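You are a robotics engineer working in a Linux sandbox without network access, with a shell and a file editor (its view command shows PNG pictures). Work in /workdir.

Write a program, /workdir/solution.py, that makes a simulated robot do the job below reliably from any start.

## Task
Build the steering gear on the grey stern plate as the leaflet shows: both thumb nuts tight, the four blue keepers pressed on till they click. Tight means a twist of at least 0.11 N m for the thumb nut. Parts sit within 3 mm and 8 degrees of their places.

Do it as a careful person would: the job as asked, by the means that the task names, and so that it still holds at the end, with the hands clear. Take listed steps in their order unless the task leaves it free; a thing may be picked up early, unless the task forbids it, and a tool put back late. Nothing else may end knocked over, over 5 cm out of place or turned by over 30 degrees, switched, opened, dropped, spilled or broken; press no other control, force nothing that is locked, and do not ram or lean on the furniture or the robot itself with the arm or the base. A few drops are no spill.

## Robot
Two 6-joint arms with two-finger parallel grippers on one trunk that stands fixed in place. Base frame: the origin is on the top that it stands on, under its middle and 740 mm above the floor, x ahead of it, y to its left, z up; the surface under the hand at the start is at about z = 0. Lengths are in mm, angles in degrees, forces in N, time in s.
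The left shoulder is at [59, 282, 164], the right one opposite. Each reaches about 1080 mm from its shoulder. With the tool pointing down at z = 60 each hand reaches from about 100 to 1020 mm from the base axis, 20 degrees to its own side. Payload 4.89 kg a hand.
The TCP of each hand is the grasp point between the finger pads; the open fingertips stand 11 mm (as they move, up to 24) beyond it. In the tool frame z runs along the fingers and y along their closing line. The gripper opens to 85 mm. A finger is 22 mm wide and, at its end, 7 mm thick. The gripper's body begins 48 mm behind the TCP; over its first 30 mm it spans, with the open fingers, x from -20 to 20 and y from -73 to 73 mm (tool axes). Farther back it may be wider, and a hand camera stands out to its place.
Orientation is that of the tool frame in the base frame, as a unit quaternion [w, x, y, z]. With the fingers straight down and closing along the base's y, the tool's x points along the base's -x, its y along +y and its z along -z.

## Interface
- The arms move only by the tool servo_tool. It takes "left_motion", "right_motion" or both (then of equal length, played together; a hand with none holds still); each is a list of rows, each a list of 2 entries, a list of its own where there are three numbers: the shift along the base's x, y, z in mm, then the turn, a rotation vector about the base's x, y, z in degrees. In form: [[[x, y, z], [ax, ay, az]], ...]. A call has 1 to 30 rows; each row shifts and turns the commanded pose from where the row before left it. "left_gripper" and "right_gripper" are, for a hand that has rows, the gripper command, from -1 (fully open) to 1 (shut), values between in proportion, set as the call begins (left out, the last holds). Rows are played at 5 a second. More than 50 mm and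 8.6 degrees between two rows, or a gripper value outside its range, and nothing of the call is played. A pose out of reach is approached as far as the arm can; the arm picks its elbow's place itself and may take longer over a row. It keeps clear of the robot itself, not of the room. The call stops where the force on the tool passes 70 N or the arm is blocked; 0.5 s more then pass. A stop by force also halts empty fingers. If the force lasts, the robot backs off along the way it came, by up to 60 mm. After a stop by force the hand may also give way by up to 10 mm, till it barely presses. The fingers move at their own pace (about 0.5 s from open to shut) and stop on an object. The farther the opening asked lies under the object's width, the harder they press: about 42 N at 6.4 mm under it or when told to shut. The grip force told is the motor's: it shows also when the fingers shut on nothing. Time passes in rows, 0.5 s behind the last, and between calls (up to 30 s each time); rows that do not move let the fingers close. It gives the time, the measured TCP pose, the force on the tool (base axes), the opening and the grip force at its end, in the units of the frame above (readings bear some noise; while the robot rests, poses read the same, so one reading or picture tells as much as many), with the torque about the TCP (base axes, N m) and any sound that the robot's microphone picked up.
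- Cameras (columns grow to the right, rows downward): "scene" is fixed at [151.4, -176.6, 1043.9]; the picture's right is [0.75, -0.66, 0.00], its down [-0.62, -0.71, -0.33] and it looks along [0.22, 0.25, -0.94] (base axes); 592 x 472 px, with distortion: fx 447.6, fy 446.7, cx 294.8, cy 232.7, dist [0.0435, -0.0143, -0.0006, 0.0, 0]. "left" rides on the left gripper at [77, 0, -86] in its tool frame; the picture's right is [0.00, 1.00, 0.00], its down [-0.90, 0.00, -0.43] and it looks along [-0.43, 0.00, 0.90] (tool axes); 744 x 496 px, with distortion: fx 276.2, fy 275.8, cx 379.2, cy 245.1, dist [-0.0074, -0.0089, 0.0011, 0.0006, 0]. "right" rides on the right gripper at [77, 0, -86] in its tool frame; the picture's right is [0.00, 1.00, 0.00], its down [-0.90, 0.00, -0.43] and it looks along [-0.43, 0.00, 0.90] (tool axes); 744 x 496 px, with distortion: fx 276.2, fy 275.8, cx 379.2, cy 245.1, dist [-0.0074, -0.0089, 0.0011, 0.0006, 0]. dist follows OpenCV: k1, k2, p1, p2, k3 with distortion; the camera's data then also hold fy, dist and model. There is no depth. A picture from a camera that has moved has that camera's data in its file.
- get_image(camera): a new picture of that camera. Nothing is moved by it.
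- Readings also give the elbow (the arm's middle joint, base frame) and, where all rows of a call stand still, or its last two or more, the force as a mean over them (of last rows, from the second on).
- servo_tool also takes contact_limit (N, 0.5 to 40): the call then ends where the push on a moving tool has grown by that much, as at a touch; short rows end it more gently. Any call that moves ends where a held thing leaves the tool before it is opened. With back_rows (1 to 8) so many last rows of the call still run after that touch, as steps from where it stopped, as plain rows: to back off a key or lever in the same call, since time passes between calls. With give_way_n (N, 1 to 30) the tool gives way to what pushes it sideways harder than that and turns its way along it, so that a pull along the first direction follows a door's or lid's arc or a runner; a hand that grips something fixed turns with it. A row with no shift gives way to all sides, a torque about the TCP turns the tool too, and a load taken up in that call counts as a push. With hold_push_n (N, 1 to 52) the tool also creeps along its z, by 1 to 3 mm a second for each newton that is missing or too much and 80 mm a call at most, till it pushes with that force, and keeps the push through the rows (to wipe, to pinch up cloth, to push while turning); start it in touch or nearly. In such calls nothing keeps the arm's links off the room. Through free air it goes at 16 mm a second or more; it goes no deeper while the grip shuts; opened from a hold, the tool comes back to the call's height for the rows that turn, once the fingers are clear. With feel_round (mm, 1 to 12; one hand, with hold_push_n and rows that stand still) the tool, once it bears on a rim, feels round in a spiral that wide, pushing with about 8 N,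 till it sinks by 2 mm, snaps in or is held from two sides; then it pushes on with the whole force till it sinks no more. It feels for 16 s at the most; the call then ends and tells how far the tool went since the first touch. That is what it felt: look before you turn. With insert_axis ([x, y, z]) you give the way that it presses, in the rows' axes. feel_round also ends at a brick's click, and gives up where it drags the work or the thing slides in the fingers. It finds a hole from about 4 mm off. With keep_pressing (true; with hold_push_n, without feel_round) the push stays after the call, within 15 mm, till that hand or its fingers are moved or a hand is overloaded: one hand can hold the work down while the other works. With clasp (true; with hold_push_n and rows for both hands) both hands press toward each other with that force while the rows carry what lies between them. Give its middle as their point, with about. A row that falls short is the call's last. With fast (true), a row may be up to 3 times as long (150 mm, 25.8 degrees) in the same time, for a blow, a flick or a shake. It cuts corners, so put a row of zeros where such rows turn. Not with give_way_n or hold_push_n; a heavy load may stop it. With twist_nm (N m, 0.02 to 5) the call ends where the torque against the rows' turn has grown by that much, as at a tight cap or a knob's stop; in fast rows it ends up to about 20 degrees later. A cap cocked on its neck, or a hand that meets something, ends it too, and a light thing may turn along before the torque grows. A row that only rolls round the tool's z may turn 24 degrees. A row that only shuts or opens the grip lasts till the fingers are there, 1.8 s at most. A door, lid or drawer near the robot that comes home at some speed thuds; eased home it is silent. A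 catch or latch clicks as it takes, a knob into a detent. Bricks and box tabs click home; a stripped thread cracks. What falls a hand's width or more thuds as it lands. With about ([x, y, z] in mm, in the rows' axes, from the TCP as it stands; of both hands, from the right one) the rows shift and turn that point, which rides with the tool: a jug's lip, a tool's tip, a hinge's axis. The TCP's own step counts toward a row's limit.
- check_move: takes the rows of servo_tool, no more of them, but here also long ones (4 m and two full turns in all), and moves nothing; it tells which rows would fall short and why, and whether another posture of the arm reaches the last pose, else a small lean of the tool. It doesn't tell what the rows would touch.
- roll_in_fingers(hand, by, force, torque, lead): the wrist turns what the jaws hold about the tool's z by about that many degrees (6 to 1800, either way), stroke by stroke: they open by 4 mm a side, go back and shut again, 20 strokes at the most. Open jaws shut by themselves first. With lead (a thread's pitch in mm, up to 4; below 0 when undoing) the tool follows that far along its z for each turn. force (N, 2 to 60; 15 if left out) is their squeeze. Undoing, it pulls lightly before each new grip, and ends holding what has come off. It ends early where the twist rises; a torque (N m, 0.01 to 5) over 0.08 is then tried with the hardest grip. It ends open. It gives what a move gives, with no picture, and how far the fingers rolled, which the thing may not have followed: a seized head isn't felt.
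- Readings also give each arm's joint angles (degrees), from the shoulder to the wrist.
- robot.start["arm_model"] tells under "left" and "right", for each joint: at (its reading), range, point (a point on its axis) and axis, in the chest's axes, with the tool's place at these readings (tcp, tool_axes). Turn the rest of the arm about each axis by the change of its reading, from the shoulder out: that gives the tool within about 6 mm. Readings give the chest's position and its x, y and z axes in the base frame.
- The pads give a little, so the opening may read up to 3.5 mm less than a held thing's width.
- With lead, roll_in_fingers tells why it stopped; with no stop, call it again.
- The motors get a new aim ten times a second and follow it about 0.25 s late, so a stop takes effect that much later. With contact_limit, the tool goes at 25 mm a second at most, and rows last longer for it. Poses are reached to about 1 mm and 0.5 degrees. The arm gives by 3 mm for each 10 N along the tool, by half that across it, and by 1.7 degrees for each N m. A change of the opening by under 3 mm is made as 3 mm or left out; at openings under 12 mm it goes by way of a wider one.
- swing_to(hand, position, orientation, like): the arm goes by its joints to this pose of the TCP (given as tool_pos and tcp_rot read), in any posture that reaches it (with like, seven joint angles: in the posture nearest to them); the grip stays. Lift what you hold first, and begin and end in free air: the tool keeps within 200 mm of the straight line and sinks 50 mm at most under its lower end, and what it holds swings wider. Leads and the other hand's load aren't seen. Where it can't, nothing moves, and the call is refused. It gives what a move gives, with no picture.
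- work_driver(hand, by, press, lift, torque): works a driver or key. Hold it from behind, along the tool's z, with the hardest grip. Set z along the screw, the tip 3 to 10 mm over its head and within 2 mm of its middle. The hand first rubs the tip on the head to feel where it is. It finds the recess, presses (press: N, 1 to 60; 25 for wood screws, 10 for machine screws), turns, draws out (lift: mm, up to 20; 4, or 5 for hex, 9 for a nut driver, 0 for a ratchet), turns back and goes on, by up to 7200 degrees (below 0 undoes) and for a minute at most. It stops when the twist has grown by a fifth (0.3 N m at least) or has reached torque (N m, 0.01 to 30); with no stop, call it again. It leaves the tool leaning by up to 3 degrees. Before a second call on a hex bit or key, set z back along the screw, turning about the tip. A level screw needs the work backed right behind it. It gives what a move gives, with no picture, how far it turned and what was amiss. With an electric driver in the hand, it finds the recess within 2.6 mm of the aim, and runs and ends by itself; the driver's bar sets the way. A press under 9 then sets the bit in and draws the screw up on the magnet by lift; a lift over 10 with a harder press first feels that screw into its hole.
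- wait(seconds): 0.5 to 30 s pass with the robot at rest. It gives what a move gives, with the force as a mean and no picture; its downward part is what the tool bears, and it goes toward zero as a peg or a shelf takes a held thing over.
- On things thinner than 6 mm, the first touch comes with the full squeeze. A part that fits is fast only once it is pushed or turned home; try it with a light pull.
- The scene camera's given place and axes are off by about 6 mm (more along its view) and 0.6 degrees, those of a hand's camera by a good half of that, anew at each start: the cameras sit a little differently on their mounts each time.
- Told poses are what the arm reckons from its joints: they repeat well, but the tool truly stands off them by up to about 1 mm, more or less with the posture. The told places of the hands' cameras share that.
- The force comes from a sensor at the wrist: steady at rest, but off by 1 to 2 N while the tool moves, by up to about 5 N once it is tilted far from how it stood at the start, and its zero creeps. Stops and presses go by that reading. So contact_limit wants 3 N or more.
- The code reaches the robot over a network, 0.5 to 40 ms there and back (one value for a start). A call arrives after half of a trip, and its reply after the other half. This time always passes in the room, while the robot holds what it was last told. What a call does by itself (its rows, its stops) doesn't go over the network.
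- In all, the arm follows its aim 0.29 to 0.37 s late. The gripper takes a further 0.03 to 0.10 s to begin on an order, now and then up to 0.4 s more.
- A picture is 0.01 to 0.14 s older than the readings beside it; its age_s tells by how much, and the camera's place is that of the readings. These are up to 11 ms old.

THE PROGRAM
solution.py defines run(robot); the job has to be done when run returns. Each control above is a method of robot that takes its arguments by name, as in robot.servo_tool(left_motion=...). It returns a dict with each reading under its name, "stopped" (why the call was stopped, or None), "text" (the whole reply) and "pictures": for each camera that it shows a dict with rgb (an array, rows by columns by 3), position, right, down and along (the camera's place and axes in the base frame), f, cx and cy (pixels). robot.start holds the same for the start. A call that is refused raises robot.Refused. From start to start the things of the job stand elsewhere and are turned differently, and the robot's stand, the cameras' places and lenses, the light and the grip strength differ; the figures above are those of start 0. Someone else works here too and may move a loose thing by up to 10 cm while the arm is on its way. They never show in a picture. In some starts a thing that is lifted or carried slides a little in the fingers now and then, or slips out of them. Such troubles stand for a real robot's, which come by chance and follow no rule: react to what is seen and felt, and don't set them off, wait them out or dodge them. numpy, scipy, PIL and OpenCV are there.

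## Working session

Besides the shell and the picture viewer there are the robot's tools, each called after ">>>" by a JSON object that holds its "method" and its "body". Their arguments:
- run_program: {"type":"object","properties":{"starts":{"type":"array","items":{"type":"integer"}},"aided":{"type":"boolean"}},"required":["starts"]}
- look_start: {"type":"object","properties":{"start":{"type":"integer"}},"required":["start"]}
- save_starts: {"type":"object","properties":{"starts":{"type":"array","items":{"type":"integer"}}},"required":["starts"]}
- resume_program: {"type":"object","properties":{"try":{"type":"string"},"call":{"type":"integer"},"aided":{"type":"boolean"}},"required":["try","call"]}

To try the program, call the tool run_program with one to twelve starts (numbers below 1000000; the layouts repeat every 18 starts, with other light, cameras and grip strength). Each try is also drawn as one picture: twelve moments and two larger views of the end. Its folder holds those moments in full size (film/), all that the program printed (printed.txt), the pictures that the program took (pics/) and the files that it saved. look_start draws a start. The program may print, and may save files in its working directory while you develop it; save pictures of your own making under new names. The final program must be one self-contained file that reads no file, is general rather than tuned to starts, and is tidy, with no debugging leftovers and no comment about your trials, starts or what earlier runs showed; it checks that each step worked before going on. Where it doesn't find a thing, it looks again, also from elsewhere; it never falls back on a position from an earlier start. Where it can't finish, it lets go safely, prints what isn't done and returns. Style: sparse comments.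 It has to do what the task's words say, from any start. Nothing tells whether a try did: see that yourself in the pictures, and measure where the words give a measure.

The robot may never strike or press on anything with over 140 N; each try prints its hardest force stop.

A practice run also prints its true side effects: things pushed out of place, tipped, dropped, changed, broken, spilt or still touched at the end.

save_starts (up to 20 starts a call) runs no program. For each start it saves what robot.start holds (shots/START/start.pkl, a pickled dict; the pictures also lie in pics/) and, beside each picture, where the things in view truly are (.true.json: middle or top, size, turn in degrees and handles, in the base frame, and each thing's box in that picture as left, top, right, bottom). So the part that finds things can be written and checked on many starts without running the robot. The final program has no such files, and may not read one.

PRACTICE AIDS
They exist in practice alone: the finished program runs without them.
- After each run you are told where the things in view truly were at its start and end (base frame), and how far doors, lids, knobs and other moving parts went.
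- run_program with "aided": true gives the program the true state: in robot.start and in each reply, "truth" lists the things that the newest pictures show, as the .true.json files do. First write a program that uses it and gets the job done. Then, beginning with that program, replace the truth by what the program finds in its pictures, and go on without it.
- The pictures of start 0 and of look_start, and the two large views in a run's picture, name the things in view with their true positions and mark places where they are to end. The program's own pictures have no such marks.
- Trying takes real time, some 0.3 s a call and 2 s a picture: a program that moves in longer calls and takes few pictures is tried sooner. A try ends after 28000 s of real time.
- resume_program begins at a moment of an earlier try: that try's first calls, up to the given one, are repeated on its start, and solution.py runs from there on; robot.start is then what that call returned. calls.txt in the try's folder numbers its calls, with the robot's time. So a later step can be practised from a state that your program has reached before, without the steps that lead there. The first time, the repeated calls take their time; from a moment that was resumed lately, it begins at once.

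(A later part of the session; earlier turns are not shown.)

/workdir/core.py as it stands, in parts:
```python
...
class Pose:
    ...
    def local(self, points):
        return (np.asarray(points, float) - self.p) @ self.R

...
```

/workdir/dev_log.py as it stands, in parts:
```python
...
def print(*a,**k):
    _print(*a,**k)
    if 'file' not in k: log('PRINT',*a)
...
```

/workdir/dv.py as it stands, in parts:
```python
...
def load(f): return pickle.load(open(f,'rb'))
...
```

```bash
cd /workdir && cat src/j_hands.py dev_log.py
```

```text
# ---------------------------------------------------------------- picking up and laying down

class Hands(Planner):
    """Picks parts up, lays them down and watches them in the fingers."""

    def confirm(self, view, part):
        """Raises Trouble where the view shows that the part, or a loose one near it, has been moved."""
        moved = [body for body in self.things(*self.fixtures, *self.fitted)
                 if np.linalg.norm(body.middle - part.middle) < 110 + body.shape.radius
                 and not self.shown(body, [view], 0.5 if body is part else 0.38)]
        for body in moved:
            self.lose(body)
        if moved:
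            raise Trouble(f"the {moved[0].name} isn't where it was")

    def take(self, part, plan):
        """Shuts the fingers on a part."""
        arm = plan.arm
        arm.grip(plan.opening)
        try:
            self.make_way(arm, [backed(part.pose @ plan.tool, back) for back in (90, 0)], 30)
            self.travel(arm, backed(part.pose @ plan.tool, 90))
        except Trouble:
            self.spurned.append((arm, part.pose @ plan.tool))
            raise
        views = []
        for back in (90, 32):
            arm.glide(backed(part.pose @ plan.tool, back), step=25)
            views.append(self.look(arm))
            self.confirm(views[-1], part)
            fit(part.views + views, [(part, spreads(1.5, 1.5, 0.5, 0.7, 0.7, 3))], others=self.things(part), reach=4)
        fit(views[-1:], [(part, spreads(0.5, 0.5, 0.1, 0.1, 0.1, 0.5))], others=self.things(part), reach=3, cameras=False)
        tool = part.pose @ plan.tool
        arm.glide(backed(tool, 27), step=8)
        early = arm.feel(23 * tool.R[:, 2], 4, 4) or arm.feel(4 * tool.R[:, 2], 1, 3)
        if early:
            arm.move(backed(arm.aim, 0.6))
            if np.linalg.norm(arm.at.p - tool.p) > 2.8:
                arm.move(backed(tool, 40), step=10)
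                self.spurned.append((arm, tool))
                if part not in self.fitted:
                    self.lose(part)
                raise Trouble(f"the fingers met something on the way to the {part.name}")
        arm.grip(0)
        arm.held, arm.width, arm.taken = part, plan.width, part.pose
        arm.grasp = plan.tool.inv().shifted(arm.at.local(tool.p) * (1, 0, 1))

    def pick(self, part, plan):
        arm = plan.arm
        self.take(part, plan)
        arm.glide(arm.aim.shifted(Z * 6), step=2)
        arm.glide(arm.aim.shifted(Z * 30), step=10)
        if not arm.holds():
            raise Trouble(f"the {part.name} isn't in the fingers")

    def release(self, arm):
        """Opens the fingers and draws the hand back."""
        arm.held = None
        arm.grip(arm.width + 2 * PLAY)
        arm.move(backed(arm.aim, 12), step=4)
        arm.move(backed(arm.aim, 23), step=12)

    def lay_down(self, arm, goal):
        part = arm.held
        tool = goal @ arm.grasp.inv()
        self.travel(arm, tool.shifted(Z * 25))
        if not arm.feel(-Z * 17, 4, 4) and arm.feel(-Z * 14, 1, 3):
            arm.move(arm.aim.shifted(Z * 0.3))
        self.release(arm)
        self.lose(part)

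    def set_aside(self, arm):
        """Lays what the arm holds on a free spot, the way up that it was found."""
        part, self.costs = arm.held, {}
        goals = [resting(part.shape, turn @ arm.taken.R, spot).shifted(Z * 3)
                 for spot in self.free_spots(part) for turn in ROUNDABOUT[::3]]
        costs = [self.cost(goal @ arm.grasp.inv(), arm.width, self.things())[self.arms.index(arm)] for goal in goals]
        self.spurned.append((arm, goals[np.argmin(costs)] @ arm.grasp.inv()))
        self.lay_down(arm, goals[np.argmin(costs)])

    def withdraw(self, arm):
        """Lifts a hand out of wherever it is; a part that is caught there, or has left the fingers, is given up."""
        arm.rest()
        arm.aim, arm.booked, part = arm.at, [], arm.held
        rise = np.clip(160 - arm.aim.p[2], 0, 70)
        if part:
            caught = part in self.fitted or not arm.holds() or arm.move(arm.aim.shifted(Z * rise), step=5, contact_limit=8)
            if caught or not arm.holds():
                self.release(arm)
                if part not in self.fitted:
                    self.lose(part)
        elif rise:
            arm.move(backed(arm.aim, 30), step=8, contact_limit=15)
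        if not arm.held:
            arm.move(arm.aim.shifted(Z * np.clip(160 - arm.aim.p[2], 0, 70)), step=10, contact_limit=15)

    def recover(self):
        """After trouble: lifts the hands and lays down what they hold."""
        for _ in range(4):
            for arm in self.arms:
                self.withdraw(arm)
            try:
                for arm in self.arms:
                    if arm.held:
                        self.set_aside(arm)
                return
            except Trouble as trouble:
                print(trouble)
        for arm in self.arms:
            if arm.held:
                arm.move(arm.aim.shifted(-Z * arm.held.points[:, 2].min()), step=4, contact_limit=4)
                self.lose(arm.held)
                self.release(arm)

    def post_watcher(self, arm, target, marks, tools):
        """Takes the other arm to where its camera sees the marks round a target, clear of these poses of this arm."""
        watcher = self.other(arm)
        hand = gripper_at(tools[0], arm.gap)
        sight = unit(tools[0](CAMERA.p) - target)
        choices = []
        for azimuth, slant in itertools.product(range(0, 360, 15), (45, 58, 68)):
            way = rot(Z, azimuth) @ rot(Y, slant) @ Z
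            seen = in_sight(target + 180 * way, marks, hand + self.things(*self.fitted), np.zeros((0, 4))).mean()
            merit = seen + 0.6 * np.linalg.norm(np.cross(way, sight)[:2]) + 0.5 * abs(np.cross(way, sight)[2])
            choices += [(merit - distance / 250, viewpoint(target, azimuth, slant, distance, roll, squint))
                        for distance in (150, 185, 230) for roll in range(0, 360, 45) for squint in (2, 25)]
        watcher.grip(20)
        arm.booked = [q for q in (arm.joints(tool, strict=False) for tool in tools) if q is not None]
        here, ranked = self.now(watcher), []
        for merit, pose in choices:
            q = watcher.joints(pose)
            if q is not None:
                ranked.append((merit - np.abs(q - here).sum() / 2500 - 0.1 * ((q[4] - 90) / 70) ** 2, q, pose))
        ranked.sort(key=lambda choice: -choice[0])
        tries = 0
        for i in range(0, len(ranked), 40):
            batch = ranked[i:i + 40]
            for (_, _, pose), room in zip(batch, self.room(watcher, [q for _, q, _ in batch])):
                if room > 12 and tries < 6:
                    tries += 1
                    try:
                        self.travel(watcher, pose, shoo=False)
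                        arm.booked = []
                        return
                    except Trouble:
                        break
        raise Trouble("the other hand finds no place to watch from")

    def measure(self, part, supports, spread, reach):
        """Fits a part and what it goes on to a picture from each hand; tells how well it shows."""
        views = [self.look(arm) for arm in self.arms]
        for body in (part, *supports):
            body.views = views
        holders = [arm for arm in self.arms if arm.held is part]
        self.fit_together(views, part, supports, spread, reach, holders[0].at if holders else Pose(part.middle, rot(X, 90)))
        for arm in holders:
            arm.grasp = arm.at.inv() @ part.pose
        return agreement(views, part, self.things(), slack=1.0)[0]

    def fit_together(self, views, part, supports, spread, reach, frame):
        """While the part shows poorly, it is also tried shifted along the frame's axes and turned about its y."""
        def merit(body):
            scores = np.array([agreement([view], body, things, slack=1.0) for view in views])
            weights = np.minimum(scores[:, 1], 50)
            return scores[:, 0] @ weights / max(weights.sum(), 60)

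        things, start = self.things(part), part.pose
        loose = [(part, spread)] + [(body, spreads(0.6, 0.6, 0.3, 1, 1, 1 + 4 * (body.name in SWINGING))) for body in supports]
        fit(views, loose, [self.plate], self.things(part, self.plate, *supports), reach)
        for _ in range(3):
            score = merit(part)
            if score > 0.85:
                return
            poses = [start] + [pose.shifted(4 * way) for pose in (start, part.pose) for way in np.vstack([frame.R.T, -frame.R.T])]
            poses += [part.pose.turned(rot(frame.R[:, 1], turn), frame.p) for turn in (-10, 10)]
            rivals = [Body(part.shape, pose) for pose in poses]
            for rival in rivals:
                fit(views, [(rival, spread / 4)], others=things, reach=4, cameras=False)
            best = max(rivals, key=merit)
            if merit(best) < score + 0.03:
                return
            start = part.pose = best.pose
            fit(views, loose, [self.plate], self.things(part, self.plate, *supports), 3)
import pickle,time,sys,traceback,re
np.set_printoptions(precision=2,suppress=True,linewidth=200)
LOG=open('log.txt','w'); B=None; NCALL=[0]; T=[0.0]
def log(*a): print(*a,file=LOG,flush=True)
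def rel(p): return B.plate.pose.local(p) if B is not None and hasattr(B,'plate') else p
def callers():
    f=sys._getframe(2); out=[]
    while f:
        if f.f_code.co_name not in ('play','move','read','rest','<listcomp>','<genexpr>','wrapped','look','look_'): out.append(f.f_code.co_name)
        f=f.f_back
    return '<'.join(out[:2])
class Spy:
    def __init__(s,r): s.r=r; s.start=r.start; s.Refused=r.Refused
    def __getattr__(s,n):
        def wrapped(**k):
            rep=getattr(s.r,n)(**k); NCALL[0]+=1
            if 'time_s' in rep: T[0]=rep['time_s']
            if n in('servo_tool','roll_in_fingers','wait','swing_to'):
                who=callers()
                side=k.get('hand') or ('left' if 'left_motion' in k else 'right' if 'right_motion' in k else None)
                if side is None:
                    f=sys._getframe(1); side=f.f_locals['self'].side if 'self' in f.f_locals and hasattr(f.f_locals['self'],'side') else 'left'
                arm=B.arms[SIDES.index(side)]
                p=np.array(rep[side+'_tool_pos'])+arm.mount.bias
                extra=[l for l in rep['text'].split('\n') if not re.match(r'(left|right)_|time_s|chest|stopped',l) and l.strip()]
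                log(f"#{NCALL[0]} {T[0]:.0f}s {side[0]} {n[:4]} {who} p{rel(p)} F{np.array(rep[side+'_force'])} T{np.array(rep[side+'_torque'])} g{rep[side+'_finger_gap']}/{rep[side+'_grip_force']}",(rep['stopped'] or '')[:90].replace('the force on the tool changed by as much as was asked','TOUCH').split(';')[0],' '.join(extra)[:500])
            return rep
        return wrapped
def pack(v):
    return dict(jpg=v.rgb,told=(v.told.p,v.told.R),focus=v.focus,centre=v.centre,dist=v.dist,own=v.own,side=v.side,error=v.mount.error.copy(),bias=v.mount.bias.copy(),balls=v.balls,hands=v.hands,grey=v.mount.grey)
_look=Cell.look
def look_(self,arm):
    v=_look(self,arm); v.side=arm.side; v.hands=[(a.at.p,a.at.R,a.gap) for a in (arm,self.other(arm))]; return v
Cell.look=look_
def scene(self): return [(b.name,b.pose.p.copy(),b.pose.R.copy()) for b in self.fixtures+self.parts]
NM=[0]
_measure=Hands.measure
def measure(self,part,supports,*a,**k):
    before=scene(self); p0=part.pose; s0=[b.pose for b in supports]
    r=_measure(self,part,supports,*a,**k); NM[0]+=1
    pickle.dump(dict(views=[pack(v) for v in part.views],before=before,after=scene(self),part=(self.fixtures+self.parts).index(part),supports=[(self.fixtures+self.parts).index(b) for b in supports]),open(f'm{NM[0]:02d}.pkl','wb'))
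    log(f'MEASURE m{NM[0]:02d}',part.name,np.round(r,2),'at',rel(part.pose.p),'moved',part.pose.p-p0.p,np.degrees(rotvec(part.pose.R@p0.R.T)),'tilt',round(angle(part.pose.R[:,2],Z),1),'sup',[(rel(b.pose.p),round(heading(b.pose.R[:,0])-heading(self.plate.pose.R[:,0]),1) if b.name not in ROUND else '') for b in supports],'own',[v.own[:3] for v in part.views])
    return r
Hands.measure=measure
_confirm=Hands.confirm
def confirm(self,view,part):
    out=[]
    for body in self.things(*self.fixtures,*self.fitted):
        if np.linalg.norm(body.middle-part.middle)<110+body.shape.radius:
            others=self.things(body); t=Body(body.shape,body.pose)
            fit([view],[(t,spreads(1.2,1.2,0.5,1.5,1.5,2))],others=others,reach=5,cameras=False)
            sc,n=agreement([view],t,others,slack=1.0); out.append(f"{'*'*(body is part)}{body.name[:4]} {sc:.2f}/{n} d{np.linalg.norm(t.middle-body.middle):.1f}")
    log('CONFIRM',*out); NM[0]+=1
    pickle.dump(dict(views=[pack(view)],before=scene(self),after=scene(self),part=(self.fixtures+self.parts).index(part),supports=[]),open(f'c{NM[0]:02d}.pkl','wb'))
    return _confirm(self,view,part)
Hands.confirm=confirm
_pick=Hands.pick
def pick(self,part,plan):
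    a,b=part.pose@plan.tool,plan.goal@plan.tool
    log(f'PICK {part.name} at {rel(part.pose.p)} {plan.arm.side} lean {angle(a.R[:,2],-Z):.0f}/{angle(b.R[:,2],-Z):.0f} score {plan.score:.2f} tip {plan.tool((0,0,tip_reach(plan.width)))} to {rel(plan.goal.p)} cpu {time.process_time():.0f}')
    return _pick(self,part,plan)
Hands.pick=pick
_find=find_parts
def find_parts(views,known,wanted,low,high):
    r=_find(views,known,wanted,low,high); log('FIND',len(views),wanted,[(b.name[:4],round(float(s),2),rel(b.middle).round(),round(angle(b.pose.R[:,2],Z))) for b,s in r])
    if len(views)<8 or len(r)<sum(wanted.values()):
        NM[0]+=1; pickle.dump(dict(views=[pack(v) for v in views],before=scene(B),wanted=wanted,low=low,high=high),open(f'f{NM[0]:02d}.pkl','wb'))
    return r
_print=print
def print(*a,**k):
    _print(*a,**k)
    if 'file' not in k: log('PRINT',*a)
def state(b):
    all_=b.fixtures+b.parts
    return dict(scene=[(n,p.tolist(),R.tolist()) for n,p,R in scene(b)],mounts={a.side:(a.mount.error.tolist(),a.mount.bias.tolist(),a.mount.grey.tolist()) for a in b.arms},
        seats=[(all_.index(s.part) if s.part else None,bool(s.fast)) for s in b.seats],model=b.arms[0].robot.start['arm_model'],last=[p.tolist() for p in b.last_seen],call=NCALL[0])
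_next=Builder.next_step
def next_step(self):
    r=_next(self); log('STEP',r and r[0],'call',NCALL[0],'t',T[0],'cpu',round(time.process_time()))
    pickle.dump(state(self),open(f's{NCALL[0]:04d}.pkl','wb')); return r
Builder.next_step=next_step
_review=Builder.review; _round=Survey.look_round; LAST=[None]
def look_round(self,*a): LAST[0]=_round(self,*a); return LAST[0]
Survey.look_round=look_round
def review(self):
    before=scene(self); _review(self); NM[0]+=1; views=LAST[0]
    pickle.dump(dict(views=[pack(v) for v in views],before=before,after=scene(self),part=1,supports=[]),open(f'r{NM[0]:02d}.pkl','wb'))
    log(f'REVIEW r{NM[0]:02d}',len(views),*[f"{s.kind[:3]} {agreement(views,s.part,self.things(),1.0)[0]:.2f} {rel(s.part.pose.p).round(1)}"+(f" y{heading(s.part.pose.R[:,0])-heading(self.plate.pose.R[:,0]):.1f} t{angle(s.part.pose.R[:,2],Z):.1f}" if s.kind in SWINGING else '') for s in self.seats if s.part])
Builder.review=review
def dev_run(robot,job):
    global B
    B=Builder(Spy(robot))
    try: job(B)
    except Exception: log(traceback.format_exc()); _print(traceback.format_exc()[-600:])
    B.finish()
    _print('calls',NCALL[0],'time',T[0],'cpu',round(time.process_time()))
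def run(robot): dev_run(robot,lambda b:b.build())
```

```bash
cd /workdir && ls runs | tail -12; grep -n "PRINT\|STEP press\|STEP centre" runs/021_start5/log.txt | cut -c1-160; echo; grep -n "PRINT\|STEP press\|STEP centre" runs/021_start4/log.txt | cut -c1-160; cat lg.py
```

```text
020_start6
020_start8
020_start9
021_start0
021_start1
021_start2
021_start3
021_start4
021_start5
021_start6
021_start7
021_start8
335:PRINT Trouble while trying to fit the bush: the right arm didn't arrive: stopped in row 3 (right hand): the held thing left the tool; the commanded pose is 
563:PRINT Trouble while trying to fit the bush: no bush is in sight
679:PRINT Trouble while trying to fit the bush: no bush is in sight
821:PRINT Trouble while trying to fit the bush: no bush is in sight
884:PRINT Trouble while trying to fit the red tiller: the right arm didn't arrive: stopped in row 16 (right hand): the held thing left the tool; the commanded p
1268:STEP press the keeper on call 1891 t 2406.2 cpu 252
1307:STEP press the keeper on call 1934 t 2458.3 cpu 254
1342:STEP press the keeper on call 1973 t 2502.5 cpu 256
1381:STEP press the keeper on call 2016 t 2551.1 cpu 258
1425:PRINT Trouble while trying to press the keeper on: the keeper hasn't clicked on
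1444:STEP press the keeper on call 2126 t 2650.5 cpu 273
1483:STEP centre the linkage call 2169 t 2704.3 cpu 275
1500:PRINT The steering gear is built.

734:STEP press the keeper on call 911 t 1247.4 cpu 104
771:STEP press the keeper on call 952 t 1298.7 cpu 107
807:STEP press the keeper on call 991 t 1347.9 cpu 109
858:PRINT Trouble while trying to press the keeper on: the keeper hasn't clicked on
877:STEP press the keeper on call 1073 t 1452.1 cpu 122
912:STEP press the keeper on call 1112 t 1504.4 cpu 124
948:STEP centre the linkage call 1152 t 1560.4 cpu 126
964:PRINT The steering gear is built.
import sys,re
# lg.py run first last [skip-regex]
L=open(f'/workdir/runs/{sys.argv[1]}/log.txt').read().split('\n')
a,b=int(sys.argv[2]),int(sys.argv[3]); skip=sys.argv[4] if len(sys.argv)>4 else 'glide|wait|steer|CONFIRM|grip<post|release<'
n=0
for l in L:
    m=re.match(r'#(\d+)',l)
    if m: n=int(m[1])
    if a<=n<=b and (not re.search(skip,l) or 'stopped' in l):
        l=re.sub(r" (left|right) joints allow a turn about the tool's z of: \[.*?\]",'',l); l=re.sub(r' own \[array.*','',l); l=re.sub(r'stopped in row (\d+) \(\w+ hand\):',r'@\1',l)
        l=re.sub(r'\s+',' ',l).replace('[ ','[').replace(' ]',']').replace('array','').replace(' serv ',' ').replace('np.float64','')
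        if len(sys.argv)<6: l=re.sub(r' T\[.*?\]','',l)
        print(l[:600])
```

```bash
cd /workdir && python3 lg.py 021_start5 2016 2170 'glide|steer|CONFIRM|wait look|grip<post' | cut -c1-260
```

```text
#2017 2554s l grip<press_on p[6.27 -43.74 154.34] F[0.2 -0.8 0.3] g0.0/24.8 
#2018 2554s r grip<press_on p[-95.43 -71.38 152.37] F[1.7 -1.8 0.5] g0.0/22.1 
#2023 2560s l wait measure<measure p[-23.3 25.48 146.54] F[-0.3 -0.5 1.1] g0.0/24.7 
#2025 2562s r wait measure<measure p[-125.37 25.43 149.63] F[1.3 -2.1 0.6] g0.0/22.1 
MEASURE m102 keeper 0.94 at [-68.67 25.54 74.22] moved [0.41 0.37 -0.02] [0.19 0.33 -0.15] tilt 3.1 sup [(([-100.06, 25.35, 64.5]), (0.1))]
#2029 2566s l wait press_on<work p[-58.15 25.83 117.31] F[-0.9 -1.3 1.3] g0.0/24.1 
#2030 2569s r feel<press_on p[-103.6 25.5 103.82] F[1. -1.6 2.2] g0.0/21.9 @9 TOUCH
#2031 2570s r bear<press_on p[-103.6 25.5 103.72] F[0.5 -3.5 8.7] g0.0/20.9 
#2032 2571s r bear<press_on p[-103.6 25.5 103.62] F[-2.6 -5.4 22.6] g0.0/21.2 
#2033 2572s r bear<press_on p[-103.7 25.4 103.52] F[-2.9 -7. 29.8] g0.0/20.7 
#2034 2573s l press_on<work p[-58.35 25.83 116.41] F[-0.4 -1.3 1.6] g0.0/24.5 
#2035 2574s l wait press_on<work p[-58.35 25.83 116.51] F[-0.5 -1.2 1.5] g0.0/24.5 
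#2036 2575s l press_on<work p[-58.26 25.73 114.81] F[-0.2 -0.7 1.9] g0.0/24.5 
#2037 2576s l wait press_on<work p[-58.36 25.73 114.91] F[-0.4 -0.8 1.6] g0.0/24.9 
#2038 2577s l press_on<work p[-58.37 25.94 113.51] F[-0.1 -0.7 1.8] g0.0/24.6 
#2039 2578s l wait press_on<work p[-58.47 25.94 113.61] F[-0.2 -1. 2.] g0.0/25.3 
#2040 2580s l press_on<work p[-58.17 25.74 112.91] F[-0.1 -1. 4.8] g0.0/21.0 
#2041 2580s l wait press_on<work p[-58.17 25.74 112.91] F[-0.1 -0.6 4.7] g0.0/21.3 
#2042 2582s l press_on<work p[-57.77 25.64 112.4] F[0.1 -0.7 6.7] g0.0/21.6 
#2043 2582s l wait press_on<work p[-57.77 25.84 112.41] F[0.2 -1. 6.5] g0.0/20.8 
#2044 2584s l press_on<work p[-57.18 25.75 111.4] F[0.6 -0.9 9.8] g0.0/21.0 
#2045 2585s l wait press_on<work p[-57.18 25.75 111.4] F[0.8 -0.8 9.7] g0.0/20.6 
#2046 2586s l press_on<work p[-56.98 25.75 111.3] F[-0.5 -1.5 12.1] g0.0/21.0 
#2047 2587s l wait press_on<work p[-56.98 25.85 111.3] F[-0.6 -1.7 12.2] g0.0/21.1 
#2048 2588s l press_on<work p[-56.88 25.85 111.] F[-0.2 -1.5 14.6] g0.0/21.4 
#2049 2589s l wait press_on<work p[-56.88 25.95 111.] F[-0.1 -1.7 14.6] g0.0/21.1 
#2050 2590s l press_on<work p[-56.68 25.85 110.4] F[1.1 -0.7 18.3] g0.0/21.0 
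#2051 2591s l wait press_on<work p[-56.68 25.75 110.4] F[1.2 -0.4 18.1] g0.0/20.7 
#2052 2592s l press_on<work p[-56.18 25.95 110.] F[0.2 -1.2 20.8] g0.0/20.5 
#2053 2593s l wait press_on<work p[-56.18 25.85 110.] F[0. -1.3 20.7] g0.0/21.0 
#2054 2594s l press_on<work p[-55.39 25.96 109.59] F[-0.5 -1.6 24.1] g0.0/21.1 
#2055 2595s l wait press_on<work p[-55.29 25.96 109.49] F[-0.2 -1.6 24.] g0.0/21.2 
#2056 2598s l press_on<work p[-58.35 25.93 117.21] F[-0.2 -0.7 0.7] g0.0/24.7 
#2057 2599s l press_on<work p[-26.29 25.57 148.85] F[-0.1 -0.5 0.9] g0.0/24.7 
#2058 2602s r press_on<work p[-103.68 25.49 107.82] F[1.5 -1.5 0.7] g0.0/22.0 
#2059 2603s r press_on<work p[-122.27 24.74 148.81] F[1.1 -1.2 1.] g0.0/21.9 
#2060 2604s l wait measure<measure p[-26.29 25.97 148.55] F[-0.2 -0.4 0.9] g0.0/24.9 
#2062 2605s r wait measure<measure p[-122.37 24.74 148.62] F[1.3 -1.2 0.8] g0.0/21.7 
MEASURE m103 keeper 0.92 at [-69.4 25.42 74.29] moved [-0.73 -0.11 0.06] [0.07 -0.02 -0.07] tilt 3.1 sup [(([-100. , 25.4 , 64.67]), (0.2))]
PRINT Trouble while trying to press the keeper on: the keeper hasn't clicked on
#2064 2606s l wait withdraw<recover p[-26.29 25.97 148.55] F[-0.1 -0.7 1.1] g0.0/23.7 
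#2065 2608s l withdraw<recover p[-5.29 25.89 169.85] F[-0.8 -1.1 0.7] g0.0/24.7 
#2066 2609s l withdraw<recover p[-5.49 25.79 170.05] F[-0.4 -1. 0.8] g0.0/24.4 
#2067 2610s r wait withdraw<recover p[-122.37 24.84 148.62] F[1.3 -1.1 0.5] g0.0/21.3 
#2068 2612s r withdraw<recover p[-134.54 24.54 175.97] F[1.3 -1.6 0.9] g0.0/22.3 
#2069 2612s r withdraw<recover p[-134.54 24.54 175.88] F[1.6 -1.5 0.7] g0.0/22.3 
REVIEW r104 4 ser 0.80 [-100.2 39.8 11.8] nut 0.81 [-99.8 -1. 51.8] nut 0.80 [-100.1 81.4 51.7] bus 0.74 [0.1 50.3 35.7] bus 0.77 [0.5 -49. 35.4] red 0.87 [-0.8 49.7 63.7] y0.1 t1.5 gre 0.85 [-1. -50.2 63.8] y0.9 t3.1 hor 0.87 [-99.9 25.4 64.3] y0.0 t3.0 tie 0
STEP press the keeper on call 2126 t 2650.5 cpu 273
#2127 2655s l grip<press_on p[-46.92 -1.14 166.49] F[-1. -0.6 0.9] g0.0/24.7 
#2128 2656s r grip<press_on p[-127.31 -163.98 420.43] F[1.5 -1.7 0.9] g0.0/22.3 
#2135 2667s l wait measure<measure p[-51.76 53.77 154.14] F[1.2 -0.7 1.8] g0.0/25.0 
#2137 2668s r wait measure<measure p[-137.53 -3.39 139.23] F[1.9 -2. 1.6] g0.0/21.7 
MEASURE m105 keeper 0.91 at [-69.49 25.85 74.28] moved [0.06 0.25 0.1] [0.27 0.52 -0.01] tilt 3.1 sup [(([-99.82, 25.42, 64.51]), (-0.3))]
#2141 2673s l wait press_on<work p[-66.45 29.8 118.56] F[1. -0.3 1.6] g0.0/24.7 
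#2142 2675s r feel<press_on p[-110.38 19.58 102.44] F[1.7 -2.6 2.] g0.0/21.7 @10 TOUCH
#2143 2676s r bear<press_on p[-110.38 19.58 102.34] F[1.6 -2.8 6.2] g0.0/21.2 
#2144 2678s r bear<press_on p[-110.09 20.08 102.14] F[-2.3 -8.8 21.1] g0.0/21.3 
#2145 2679s r bear<press_on p[-110.19 19.98 102.04] F[-0.6 -7.2 25.5] g0.0/20.8 
#2146 2680s l press_on<work p[-66.56 29.8 117.86] F[0.8 -1.1 2.] g0.0/25.0 
#2147 2681s l wait press_on<work p[-66.56 29.8 117.86] F[0.7 -0.8 1.9] g0.0/24.6 
#2148 2682s l press_on<work p[-66.77 29.9 116.26] F[1.4 -0.7 1.3] g0.0/24.7 
#2149 2683s l wait press_on<work p[-66.77 29.9 116.26] F[1.3 -0.8 1.5] g0.0/24.2 
#2150 2684s l press_on<work p[-66.57 29.81 115.06] F[1.8 -0.7 1.4] g0.0/24.8 
#2151 2685s l wait press_on<work p[-66.57 29.81 115.06] F[1.4 -0.8 1.8] g0.0/25.1 
#2152 2686s l press_on<work p[-66.58 29.81 114.36] F[1.4 -0.8 4.6] g0.0/20.9 
#2153 2687s l wait press_on<work p[-66.58 29.81 114.36] F[1.4 -1. 4.4] g0.0/20.9 
#2154 2688s l press_on<work p[-66.18 29.81 114.06] F[1. -0.9 6.8] g0.0/21.2 
#2155 2689s l wait press_on<work p[-66.18 29.81 114.06] F[1.3 -1.1 7.2] g0.0/20.9 
#2156 2690s l press_on<work p[-65.88 29.61 113.65] F[2. -0.3 9.3] g0.0/20.8 
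#2157 2691s l wait press_on<work p[-65.88 29.61 113.65] F[2.1 0. 8.9] g0.0/21.4 
#2158 2692s l press_on<work p[-65.38 30.01 113.15] F[2.5 0.7 10.] g0.0/21.3 
#2159 2693s l wait press_on<work p[-65.38 30.01 113.15] F[2.7 0.3 9.8] g0.0/20.8 
#2160 2694s l press_on<work p[-65.48 29.42 112.65] F[-0.3 1.1 12.4] g0.0/20.8 heard: snap
#2161 2695s l wait press_on<work p[-65.48 29.52 112.65] F[0.1 1.3 12.1] g0.0/21.5 
#2162 2697s l press_on<work p[-66.35 29.6 119.06] F[0.7 -0.8 1.3] g0.0/25.0 
#2163 2698s l press_on<work p[-53.65 52.46 155.64] F[1. -1.4 1.2] g0.0/24.3 
#2164 2701s r press_on<work p[-110.66 19.37 105.95] F[2.1 -2.7 1.] g0.0/22.1 
#2165 2702s r press_on<work p[-134.94 -1.18 137.82] F[2. -2.7 0.3] g0.0/22.2 
#2166 2703s l wait measure<measure p[-53.75 52.36 155.44] F[0.9 -1.3 1.] g0.0/25.0 
#2168 2704s r wait measure<measure p[-134.74 -1.08 137.82] F[2.3 -2.8 0.4] g0.0/22.2 
MEASURE m106 keeper 0.93 at [-69.75 25.67 73.86] moved [-0.26 -0.18 -0.42] [-0.01 -1.07 -0.45] tilt 2.3 sup [(([-99.73, 25.45, 64.06]), (0.1))]
STEP centre the linkage call 2169 t 2704.3 cpu 275
```

```bash
cd /workdir && cat > t27.py <<'E'
import sys,glob,pickle,numpy as np,re
from core import *
for run in sys.argv[1:]:
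    steps={}
    cur=None
    for l in open(f'runs/{run}/log.txt'):
        if l.startswith('STEP'): cur=l[5:22]
        m=re.match(r'(MEASURE|REVIEW) (\w+)',l)
        if m: steps[m[2]]=cur
    out=[];last=None
    for k,cur in steps.items():
        d=pickle.load(open(f'runs/{run}/{k}.pkl','rb'))
        sc=d['after']; P=Pose(*[ (p,R) for n,p,R in sc if n=='plate'][0])
        g=[(p,R) for n,p,R in sc if n=='green tiller'][0] if any(n=='green tiller' for n,p,R in sc) else None
        if g is None or np.linalg.norm(P.local(g[0])-(0,-50,64))>5: continue
        z=P.R.T@g[1][:,2]
        s=f"{cur.split()[0][:4]}-{cur.split()[-1][:4]} {k} z{P.local(g[0])[2]:.1f} t{-np.degrees(z[0]):.1f}/{np.degrees(z[1]):.1f}"
        if last is None or not np.allclose(last,g[1]): out.append(s)
        last=g[1]
    print(run,' | '.join(out))
E
python3 t27.py 021_start0 021_start3 021_start4 021_start1 021_start6 | cut -c1-1200
```

```text
021_start0 fit-til m42 z64.2 t2.3/-1.0 | fit-c m50 z63.9 t2.4/-0.6 | fit-c m51 z63.4 t2.3/-0.5 | fit-c m52 z64.2 t4.6/-1.4 | fit-link m55 z63.9 t4.4/-1.4 | fit-link m56 z64.0 t4.6/-1.8 | fit-link m57 z64.2 t6.0/-1.1 | fit-ca m65 z64.5 t5.7/-1.5 | fit-ca m66 z64.6 t5.7/-1.5 | fit-ca m67 z64.8 t6.4/-1.1 | fit-ca m70 z65.1 t7.0/0.3 | fit-ca m71 z65.2 t7.0/0.6 | fit-ca m72 z65.4 t7.2/0.5 | fit-ca m73 z64.9 t6.8/1.0 | pres-keep m81 z64.2 t6.4/-0.9 | pres-keep m82 z64.0 t5.7/-1.7 | pres-keep m83 z64.3 t5.8/-2.5 | pres-keep m84 z64.1 t5.5/-3.4 | cent-link r87 z63.8 t3.0/-1.4 | cent-link r90 z64.0 t3.8/-1.8
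021_start3 fit-til m43 z64.0 t1.9/-0.4 | fit-c m51 z63.8 t2.4/0.4 | fit-c m52 z63.3 t2.4/0.3 | fit-c m53 z64.3 t5.1/0.4 | fit-link m56 z64.3 t5.2/-0.3 | fit-link m57 z64.4 t5.2/-0.1 | fit-link m58 z64.7 t5.8/-0.5 | fit-ca m66 z64.7 t5.3/-0.3 | fit-ca m67 z64.9 t5.5/1.6 | fit-ca m68 z64.8 t5.6/1.9 | fit-ca m71 z64.5 t5.5/1.5 | fit-ca m72 z64.7 t5.9/1.8 | fit-ca m73 z64.7 t6.0/1.6 | fit-ca r76 z64.4 t5.7/0.1 | fit-ca r80 z64.2 t5.5/0.5 | fit-ca r84 z64.3 t5.8/0.3 | fit-ca r88 z64.3 t5.7/-0.1 | fit-ca r92 z64.2 t5.6/0.2
021_start4 fit-til m38 z63.6 t2.1/-0.7 | fit-c m46 z63.7 t1.7/-1.2 | fit-c m47 z63.8 t1.7/-0.5 | fit-c m48 z65.1 t5.1/-1.5 | fit-link m51 z64.5 t4.7/-1.1 | fit-link m52 z64.4 t4.7/-0.3 | fit-link m53 z64.5 t5.2/-0.2 | fit-ca m62 z64.2 t5.0/-0.2 | fit-ca m63 z63.9 t4.7/0.6 | fit-ca m64 z64.2 t5.0/0.0 | fit-ca m67 z65.0 t5.5/0.0 | fit-ca m68 z65.0 t5.3/-0.3 | fit-ca m69 z64.7 t5.3/-0.2 | pres-keep m77 z64.8 t5.3/-0.7 | pres-keep m78 z64.7 t4.9/-0.8 | pres-keep m79 z64.8 t4.9/-0.2 | pres-keep m80 z64.8 t5.0/-0.2 | pres-keep r81 z64.5 t5.1/-1.2 | pres-keep m82 z64.4 t5.1/-1.0 | pres-keep m83 z64.5 t5.4/-1.7 | cent-link r86 z64.1 t3.3/-1.9
021_start1 fit-til m51 z63.9 t2.0/0.8 | fit-c m59 z63.9 t2.0/-0.7 | fit-c m60 z63.3 t1.6/-0.8 | fit-c m61 z64.8 t4.7/0.2 | fit-link m64 z64.5 t4.4/0.3 | fit-link m65 z64.4 t4.4/0.4 | fit-link m66 z64.5 t4.6/0.1 | fit-ca m74 z64.3 t4.0/-0.5 | fit-ca m75 z64.3 t4.0/-1.0 | fit-ca m76 z64.4 t4.2/-1.0 | fit-ca m77 z64.4 t4.2/-0.8 | fit-ca m78 z64.3 t4.1/-1.2 | fit-ca m79 z64.5 t4.5/-0.5 | fit-ca m82 z65.0 t5.4/0.8 | fit-ca m83 z65.1 t5.5/1.9 | fit-ca m84 z65.2 t5.6/2.4 | fit-ca m85 z64.8 t5.1/3.3 | pres-keep m93 z64.1 t4.6/0.8 | pres-keep m94 z64.0 t4.4/0.3 | pres-keep m95 z64.2 t4.4/-0.2 | pres-keep m96 z64.3 t4.4/-1.0 | cent-link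 r99 z64.0 t3.1/-1.2 | cent-link r102 z63.7 t2.9/-0.4
021_start6 fit-til m37 z63.6 t1.6/0.8 | fit-c m45 z63.6 t1.4/0.8 | fit-c m46 z63.6 t1.2/0.5 | fit-c m47 z63.5 t1.4/0.9 | fit-link m50 z64.0 t2.2/0.6 | fit-link m51 z64.2 t2.3/0.8 | fit-link m52 z64.8 t4.5/1.1 | fit-ca m60 z64.2 t3.5/-0.9 | fit-ca m61 z64.1 t3.2/-1.3 | fit-ca m62 z64.0 t3.1/-1.4 | fit-ca m63 z64.1 t3.3/-1.2 | fit-ca m64 z64.2 t3.4/-1.1 | fit-ca m67 z64.2 t3.5/-1.9 | fit-ca m68 z64.2 t3.4/-2.0 | fit-ca m69 z64.2 t3.4/-2.0 | fit-ca m70 z64.1 t3.5/-1.1 | pres-keep m78 z63.9 t3.4/-1.8 | pres-keep m79 z63.7 t3.0/-1.7 | pres-keep m80 z64.0 t3.1/-2.3 | pres-keep m81 z64.0 t3.2/-2.3 | cent-link r84 z63.9 t3.0/-1.1 | cent-link r87 z64.1 t3.5/-1.5
```

```bash
cd /workdir && ls runs/021_start0 | grep -v "^[mcfrs][0-9]*.pkl" | head -20; tail -5 runs/021_start0/printed.txt; grep -h "REVIEW r\(87\|90\)" runs/021_start0/log.txt | sed 's/  */ /g' | cut -c1-900; grep -h "REVIEW r86" runs/021_start4/log.txt | sed 's/  */ /g'| cut -c1-900; python3 -c "
import json;d=json.load(open('shots/0/pics/000_scene.true.json')) if 0 else None"; ls shots/0 shots/0/pics
```

```text
calls.txt
film
film.png
log.txt
pics
printed.txt
solution.py
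Trouble while trying to fit the green tiller: the green tiller isn't where it was
The steering gear is built.
calls 1159 time 1569.6 cpu 136
REVIEW r87 4 ser 0.81 [-99.3 40.1 11.8] nut 0.80 [-100.4 -0.9 51.8] nut 0.79 [-100.4 81.5 51.9] bus 0.81 [ 2.5 49.8 35. ] bus 0.79 [ -0.9 -47.8 36.2] red 0.85 [ 0.1 49.4 63.6] y1.8 t1.2 gre 0.85 [ -1.5 -51. 63.8] y1.1 t3.5 hor 0.86 [-99.5 25.6 63.7] y-2.7 t0.9 tie 0.87 [-41.2 -1.9 67.9] dra 0.93 [-70.5 -13.9 67.4] kee 0.88 [-39.9 48.1 73.5] kee 0.91 [-41.9 -52. 72.2] kee 0.90 [-71.9 -52.5 70.2] kee 0.92 [-69.5 24.4 74.2]
REVIEW r90 4 ser 0.83 [-100.2 39.8 12. ] nut 0.80 [-100.5 -1.1 52. ] nut 0.78 [-100.5 81.6 51.7] bus 0.81 [-1. 47.8 34.5] bus 0.77 [ -0.9 -47.8 36.2] red 0.84 [-0. 49.4 63.4] y2.0 t0.7 gre 0.85 [ -1.6 -51.1 64. ] y0.5 t4.5 hor 0.85 [-99.8 25.9 64.1] y-1.9 t2.4 tie 0.86 [-41.2 -1.9 67.7] dra 0.92 [-70.7 -13.4 67. ] kee 0.89 [-39.9 48.1 73.4] kee 0.92 [-42.2 -51.8 71.7] kee 0.92 [-72. -52.1 69.3] kee 0.93 [-69.7 24.7 74.3]
REVIEW r86 4 ser 0.83 [-99. 40.4 12.2] nut 0.83 [-100.8 -1.2 52.2] nut 0.79 [-100.5 81.4 51.8] bus 0.79 [-2.2 48.9 35.2] bus 0.83 [ -1.4 -48.2 36.6] red 0.86 [-0.6 49.4 63.7] y1.1 t1.2 gre 0.88 [ -1.4 -50.5 64.1] y0.7 t4.0 hor 0.86 [-99.4 26.1 64.1] y-1.1 t0.7 tie 0.85 [-41.6 -1.2 67.9] dra 0.93 [-70.4 -12.8 67.5] kee 0.91 [-40.6 48.7 73.7] kee 0.91 [-41.9 -51.3 72.3] kee 0.91 [-71.9 -51.6 70.4] kee 0.93 [-69.2 25.6 74.4]
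shots/0:
pics
start.pkl

shots/0/pics:
000_left.json
000_left.png
000_left.true.json
000_right.json
000_right.png
000_right.true.json
000_scene.json
000_scene.png
000_scene.true.json
```

```bash
cd /workdir && head -c 1500 shots/0/pics/000_scene.true.json; echo; ls runs/021_start0/film start0 start0/pics
```

```text
{"time_s": 0.0, "things": [{"name": "steering servo", "centre": [166.0, -225.0, 32.0], "size": [96.0, 30.0, 64.0], "yaw": -92.0, "tilt": 0, "foot_top_z": [0.0, 64.0], "box": [299, 385, 336, 431]}, {"name": "rudder bush", "centre": [454.0, -3.0, 14.0], "size": [19.0, 19.0, 28.0], "yaw": 112.0, "tilt": 0, "foot_top_z": [0.0, 28.0], "box": [341, 243, 349, 253]}, {"name": "rudder bush", "centre": [394.0, -25.0, 14.0], "size": [19.0, 19.0, 28.0], "yaw": 23.0, "tilt": 0, "foot_top_z": [0.0, 28.0], "box": [328, 266, 337, 275]}, {"name": "red tiller", "centre": [352.0, 324.0, 7.0], "size": [16.0, 55.0, 51.0], "yaw": 81.0, "tilt": 90, "foot_top_z": [-2.0, 16.0], "box": [215, 169, 240, 190]}, {"name": "green tiller", "centre": [476.0, -219.0, 7.0], "size": [16.0, 85.0, 51.0], "yaw": 0.0, "tilt": 90, "foot_top_z": [-2.0, 16.0], "box": [402, 292, 436, 330]}, {"name": "servo horn", "centre": [534.0, -123.0, 10.0], "size": [16.0, 45.0, 19.0], "yaw": 177.0, "tilt": 0, "foot_top_z": [0.0, 19.0], "box": [393, 254, 410, 274]}, {"name": "tie bar", "centre": [505.0, 70.0, 14.0], "size": [114.0, 14.0, 5.0], "yaw": -90.0, "tilt": 0, "foot_top_z": [12.0, 17.0], "box": [323, 197, 356, 231]}, {"name": "drag link", "centre": [454.0, 76.0, 14.0], "size": [90.0, 14.0, 5.0], "yaw": -91.0, "tilt": 0, "foot_top_z": [12.0, 17.0], "box": [309, 211, 335, 239]}, {"name": "thumb nut", "centre": [145.0, 294.0, 11.0], "size": [22.0, 22.0, 22.0], "yaw": -40.0, "tilt": 0, "foot_top_z": [0.0, 22.0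], "box": [161, 234
runs/021_start0/film:
00_0s.png
01_43s.png
02_92s.png
03_164s.png
04_261s.png
05_362s.png
06_558s.png
07_767s.png
08_946s.png
09_1107s.png
10_1365s.png
11_1570s.png

start0:
pics

start0/pics:
000_left.json
000_left.png
000_right.json
000_right.png
000_scene.json
000_scene.png
```

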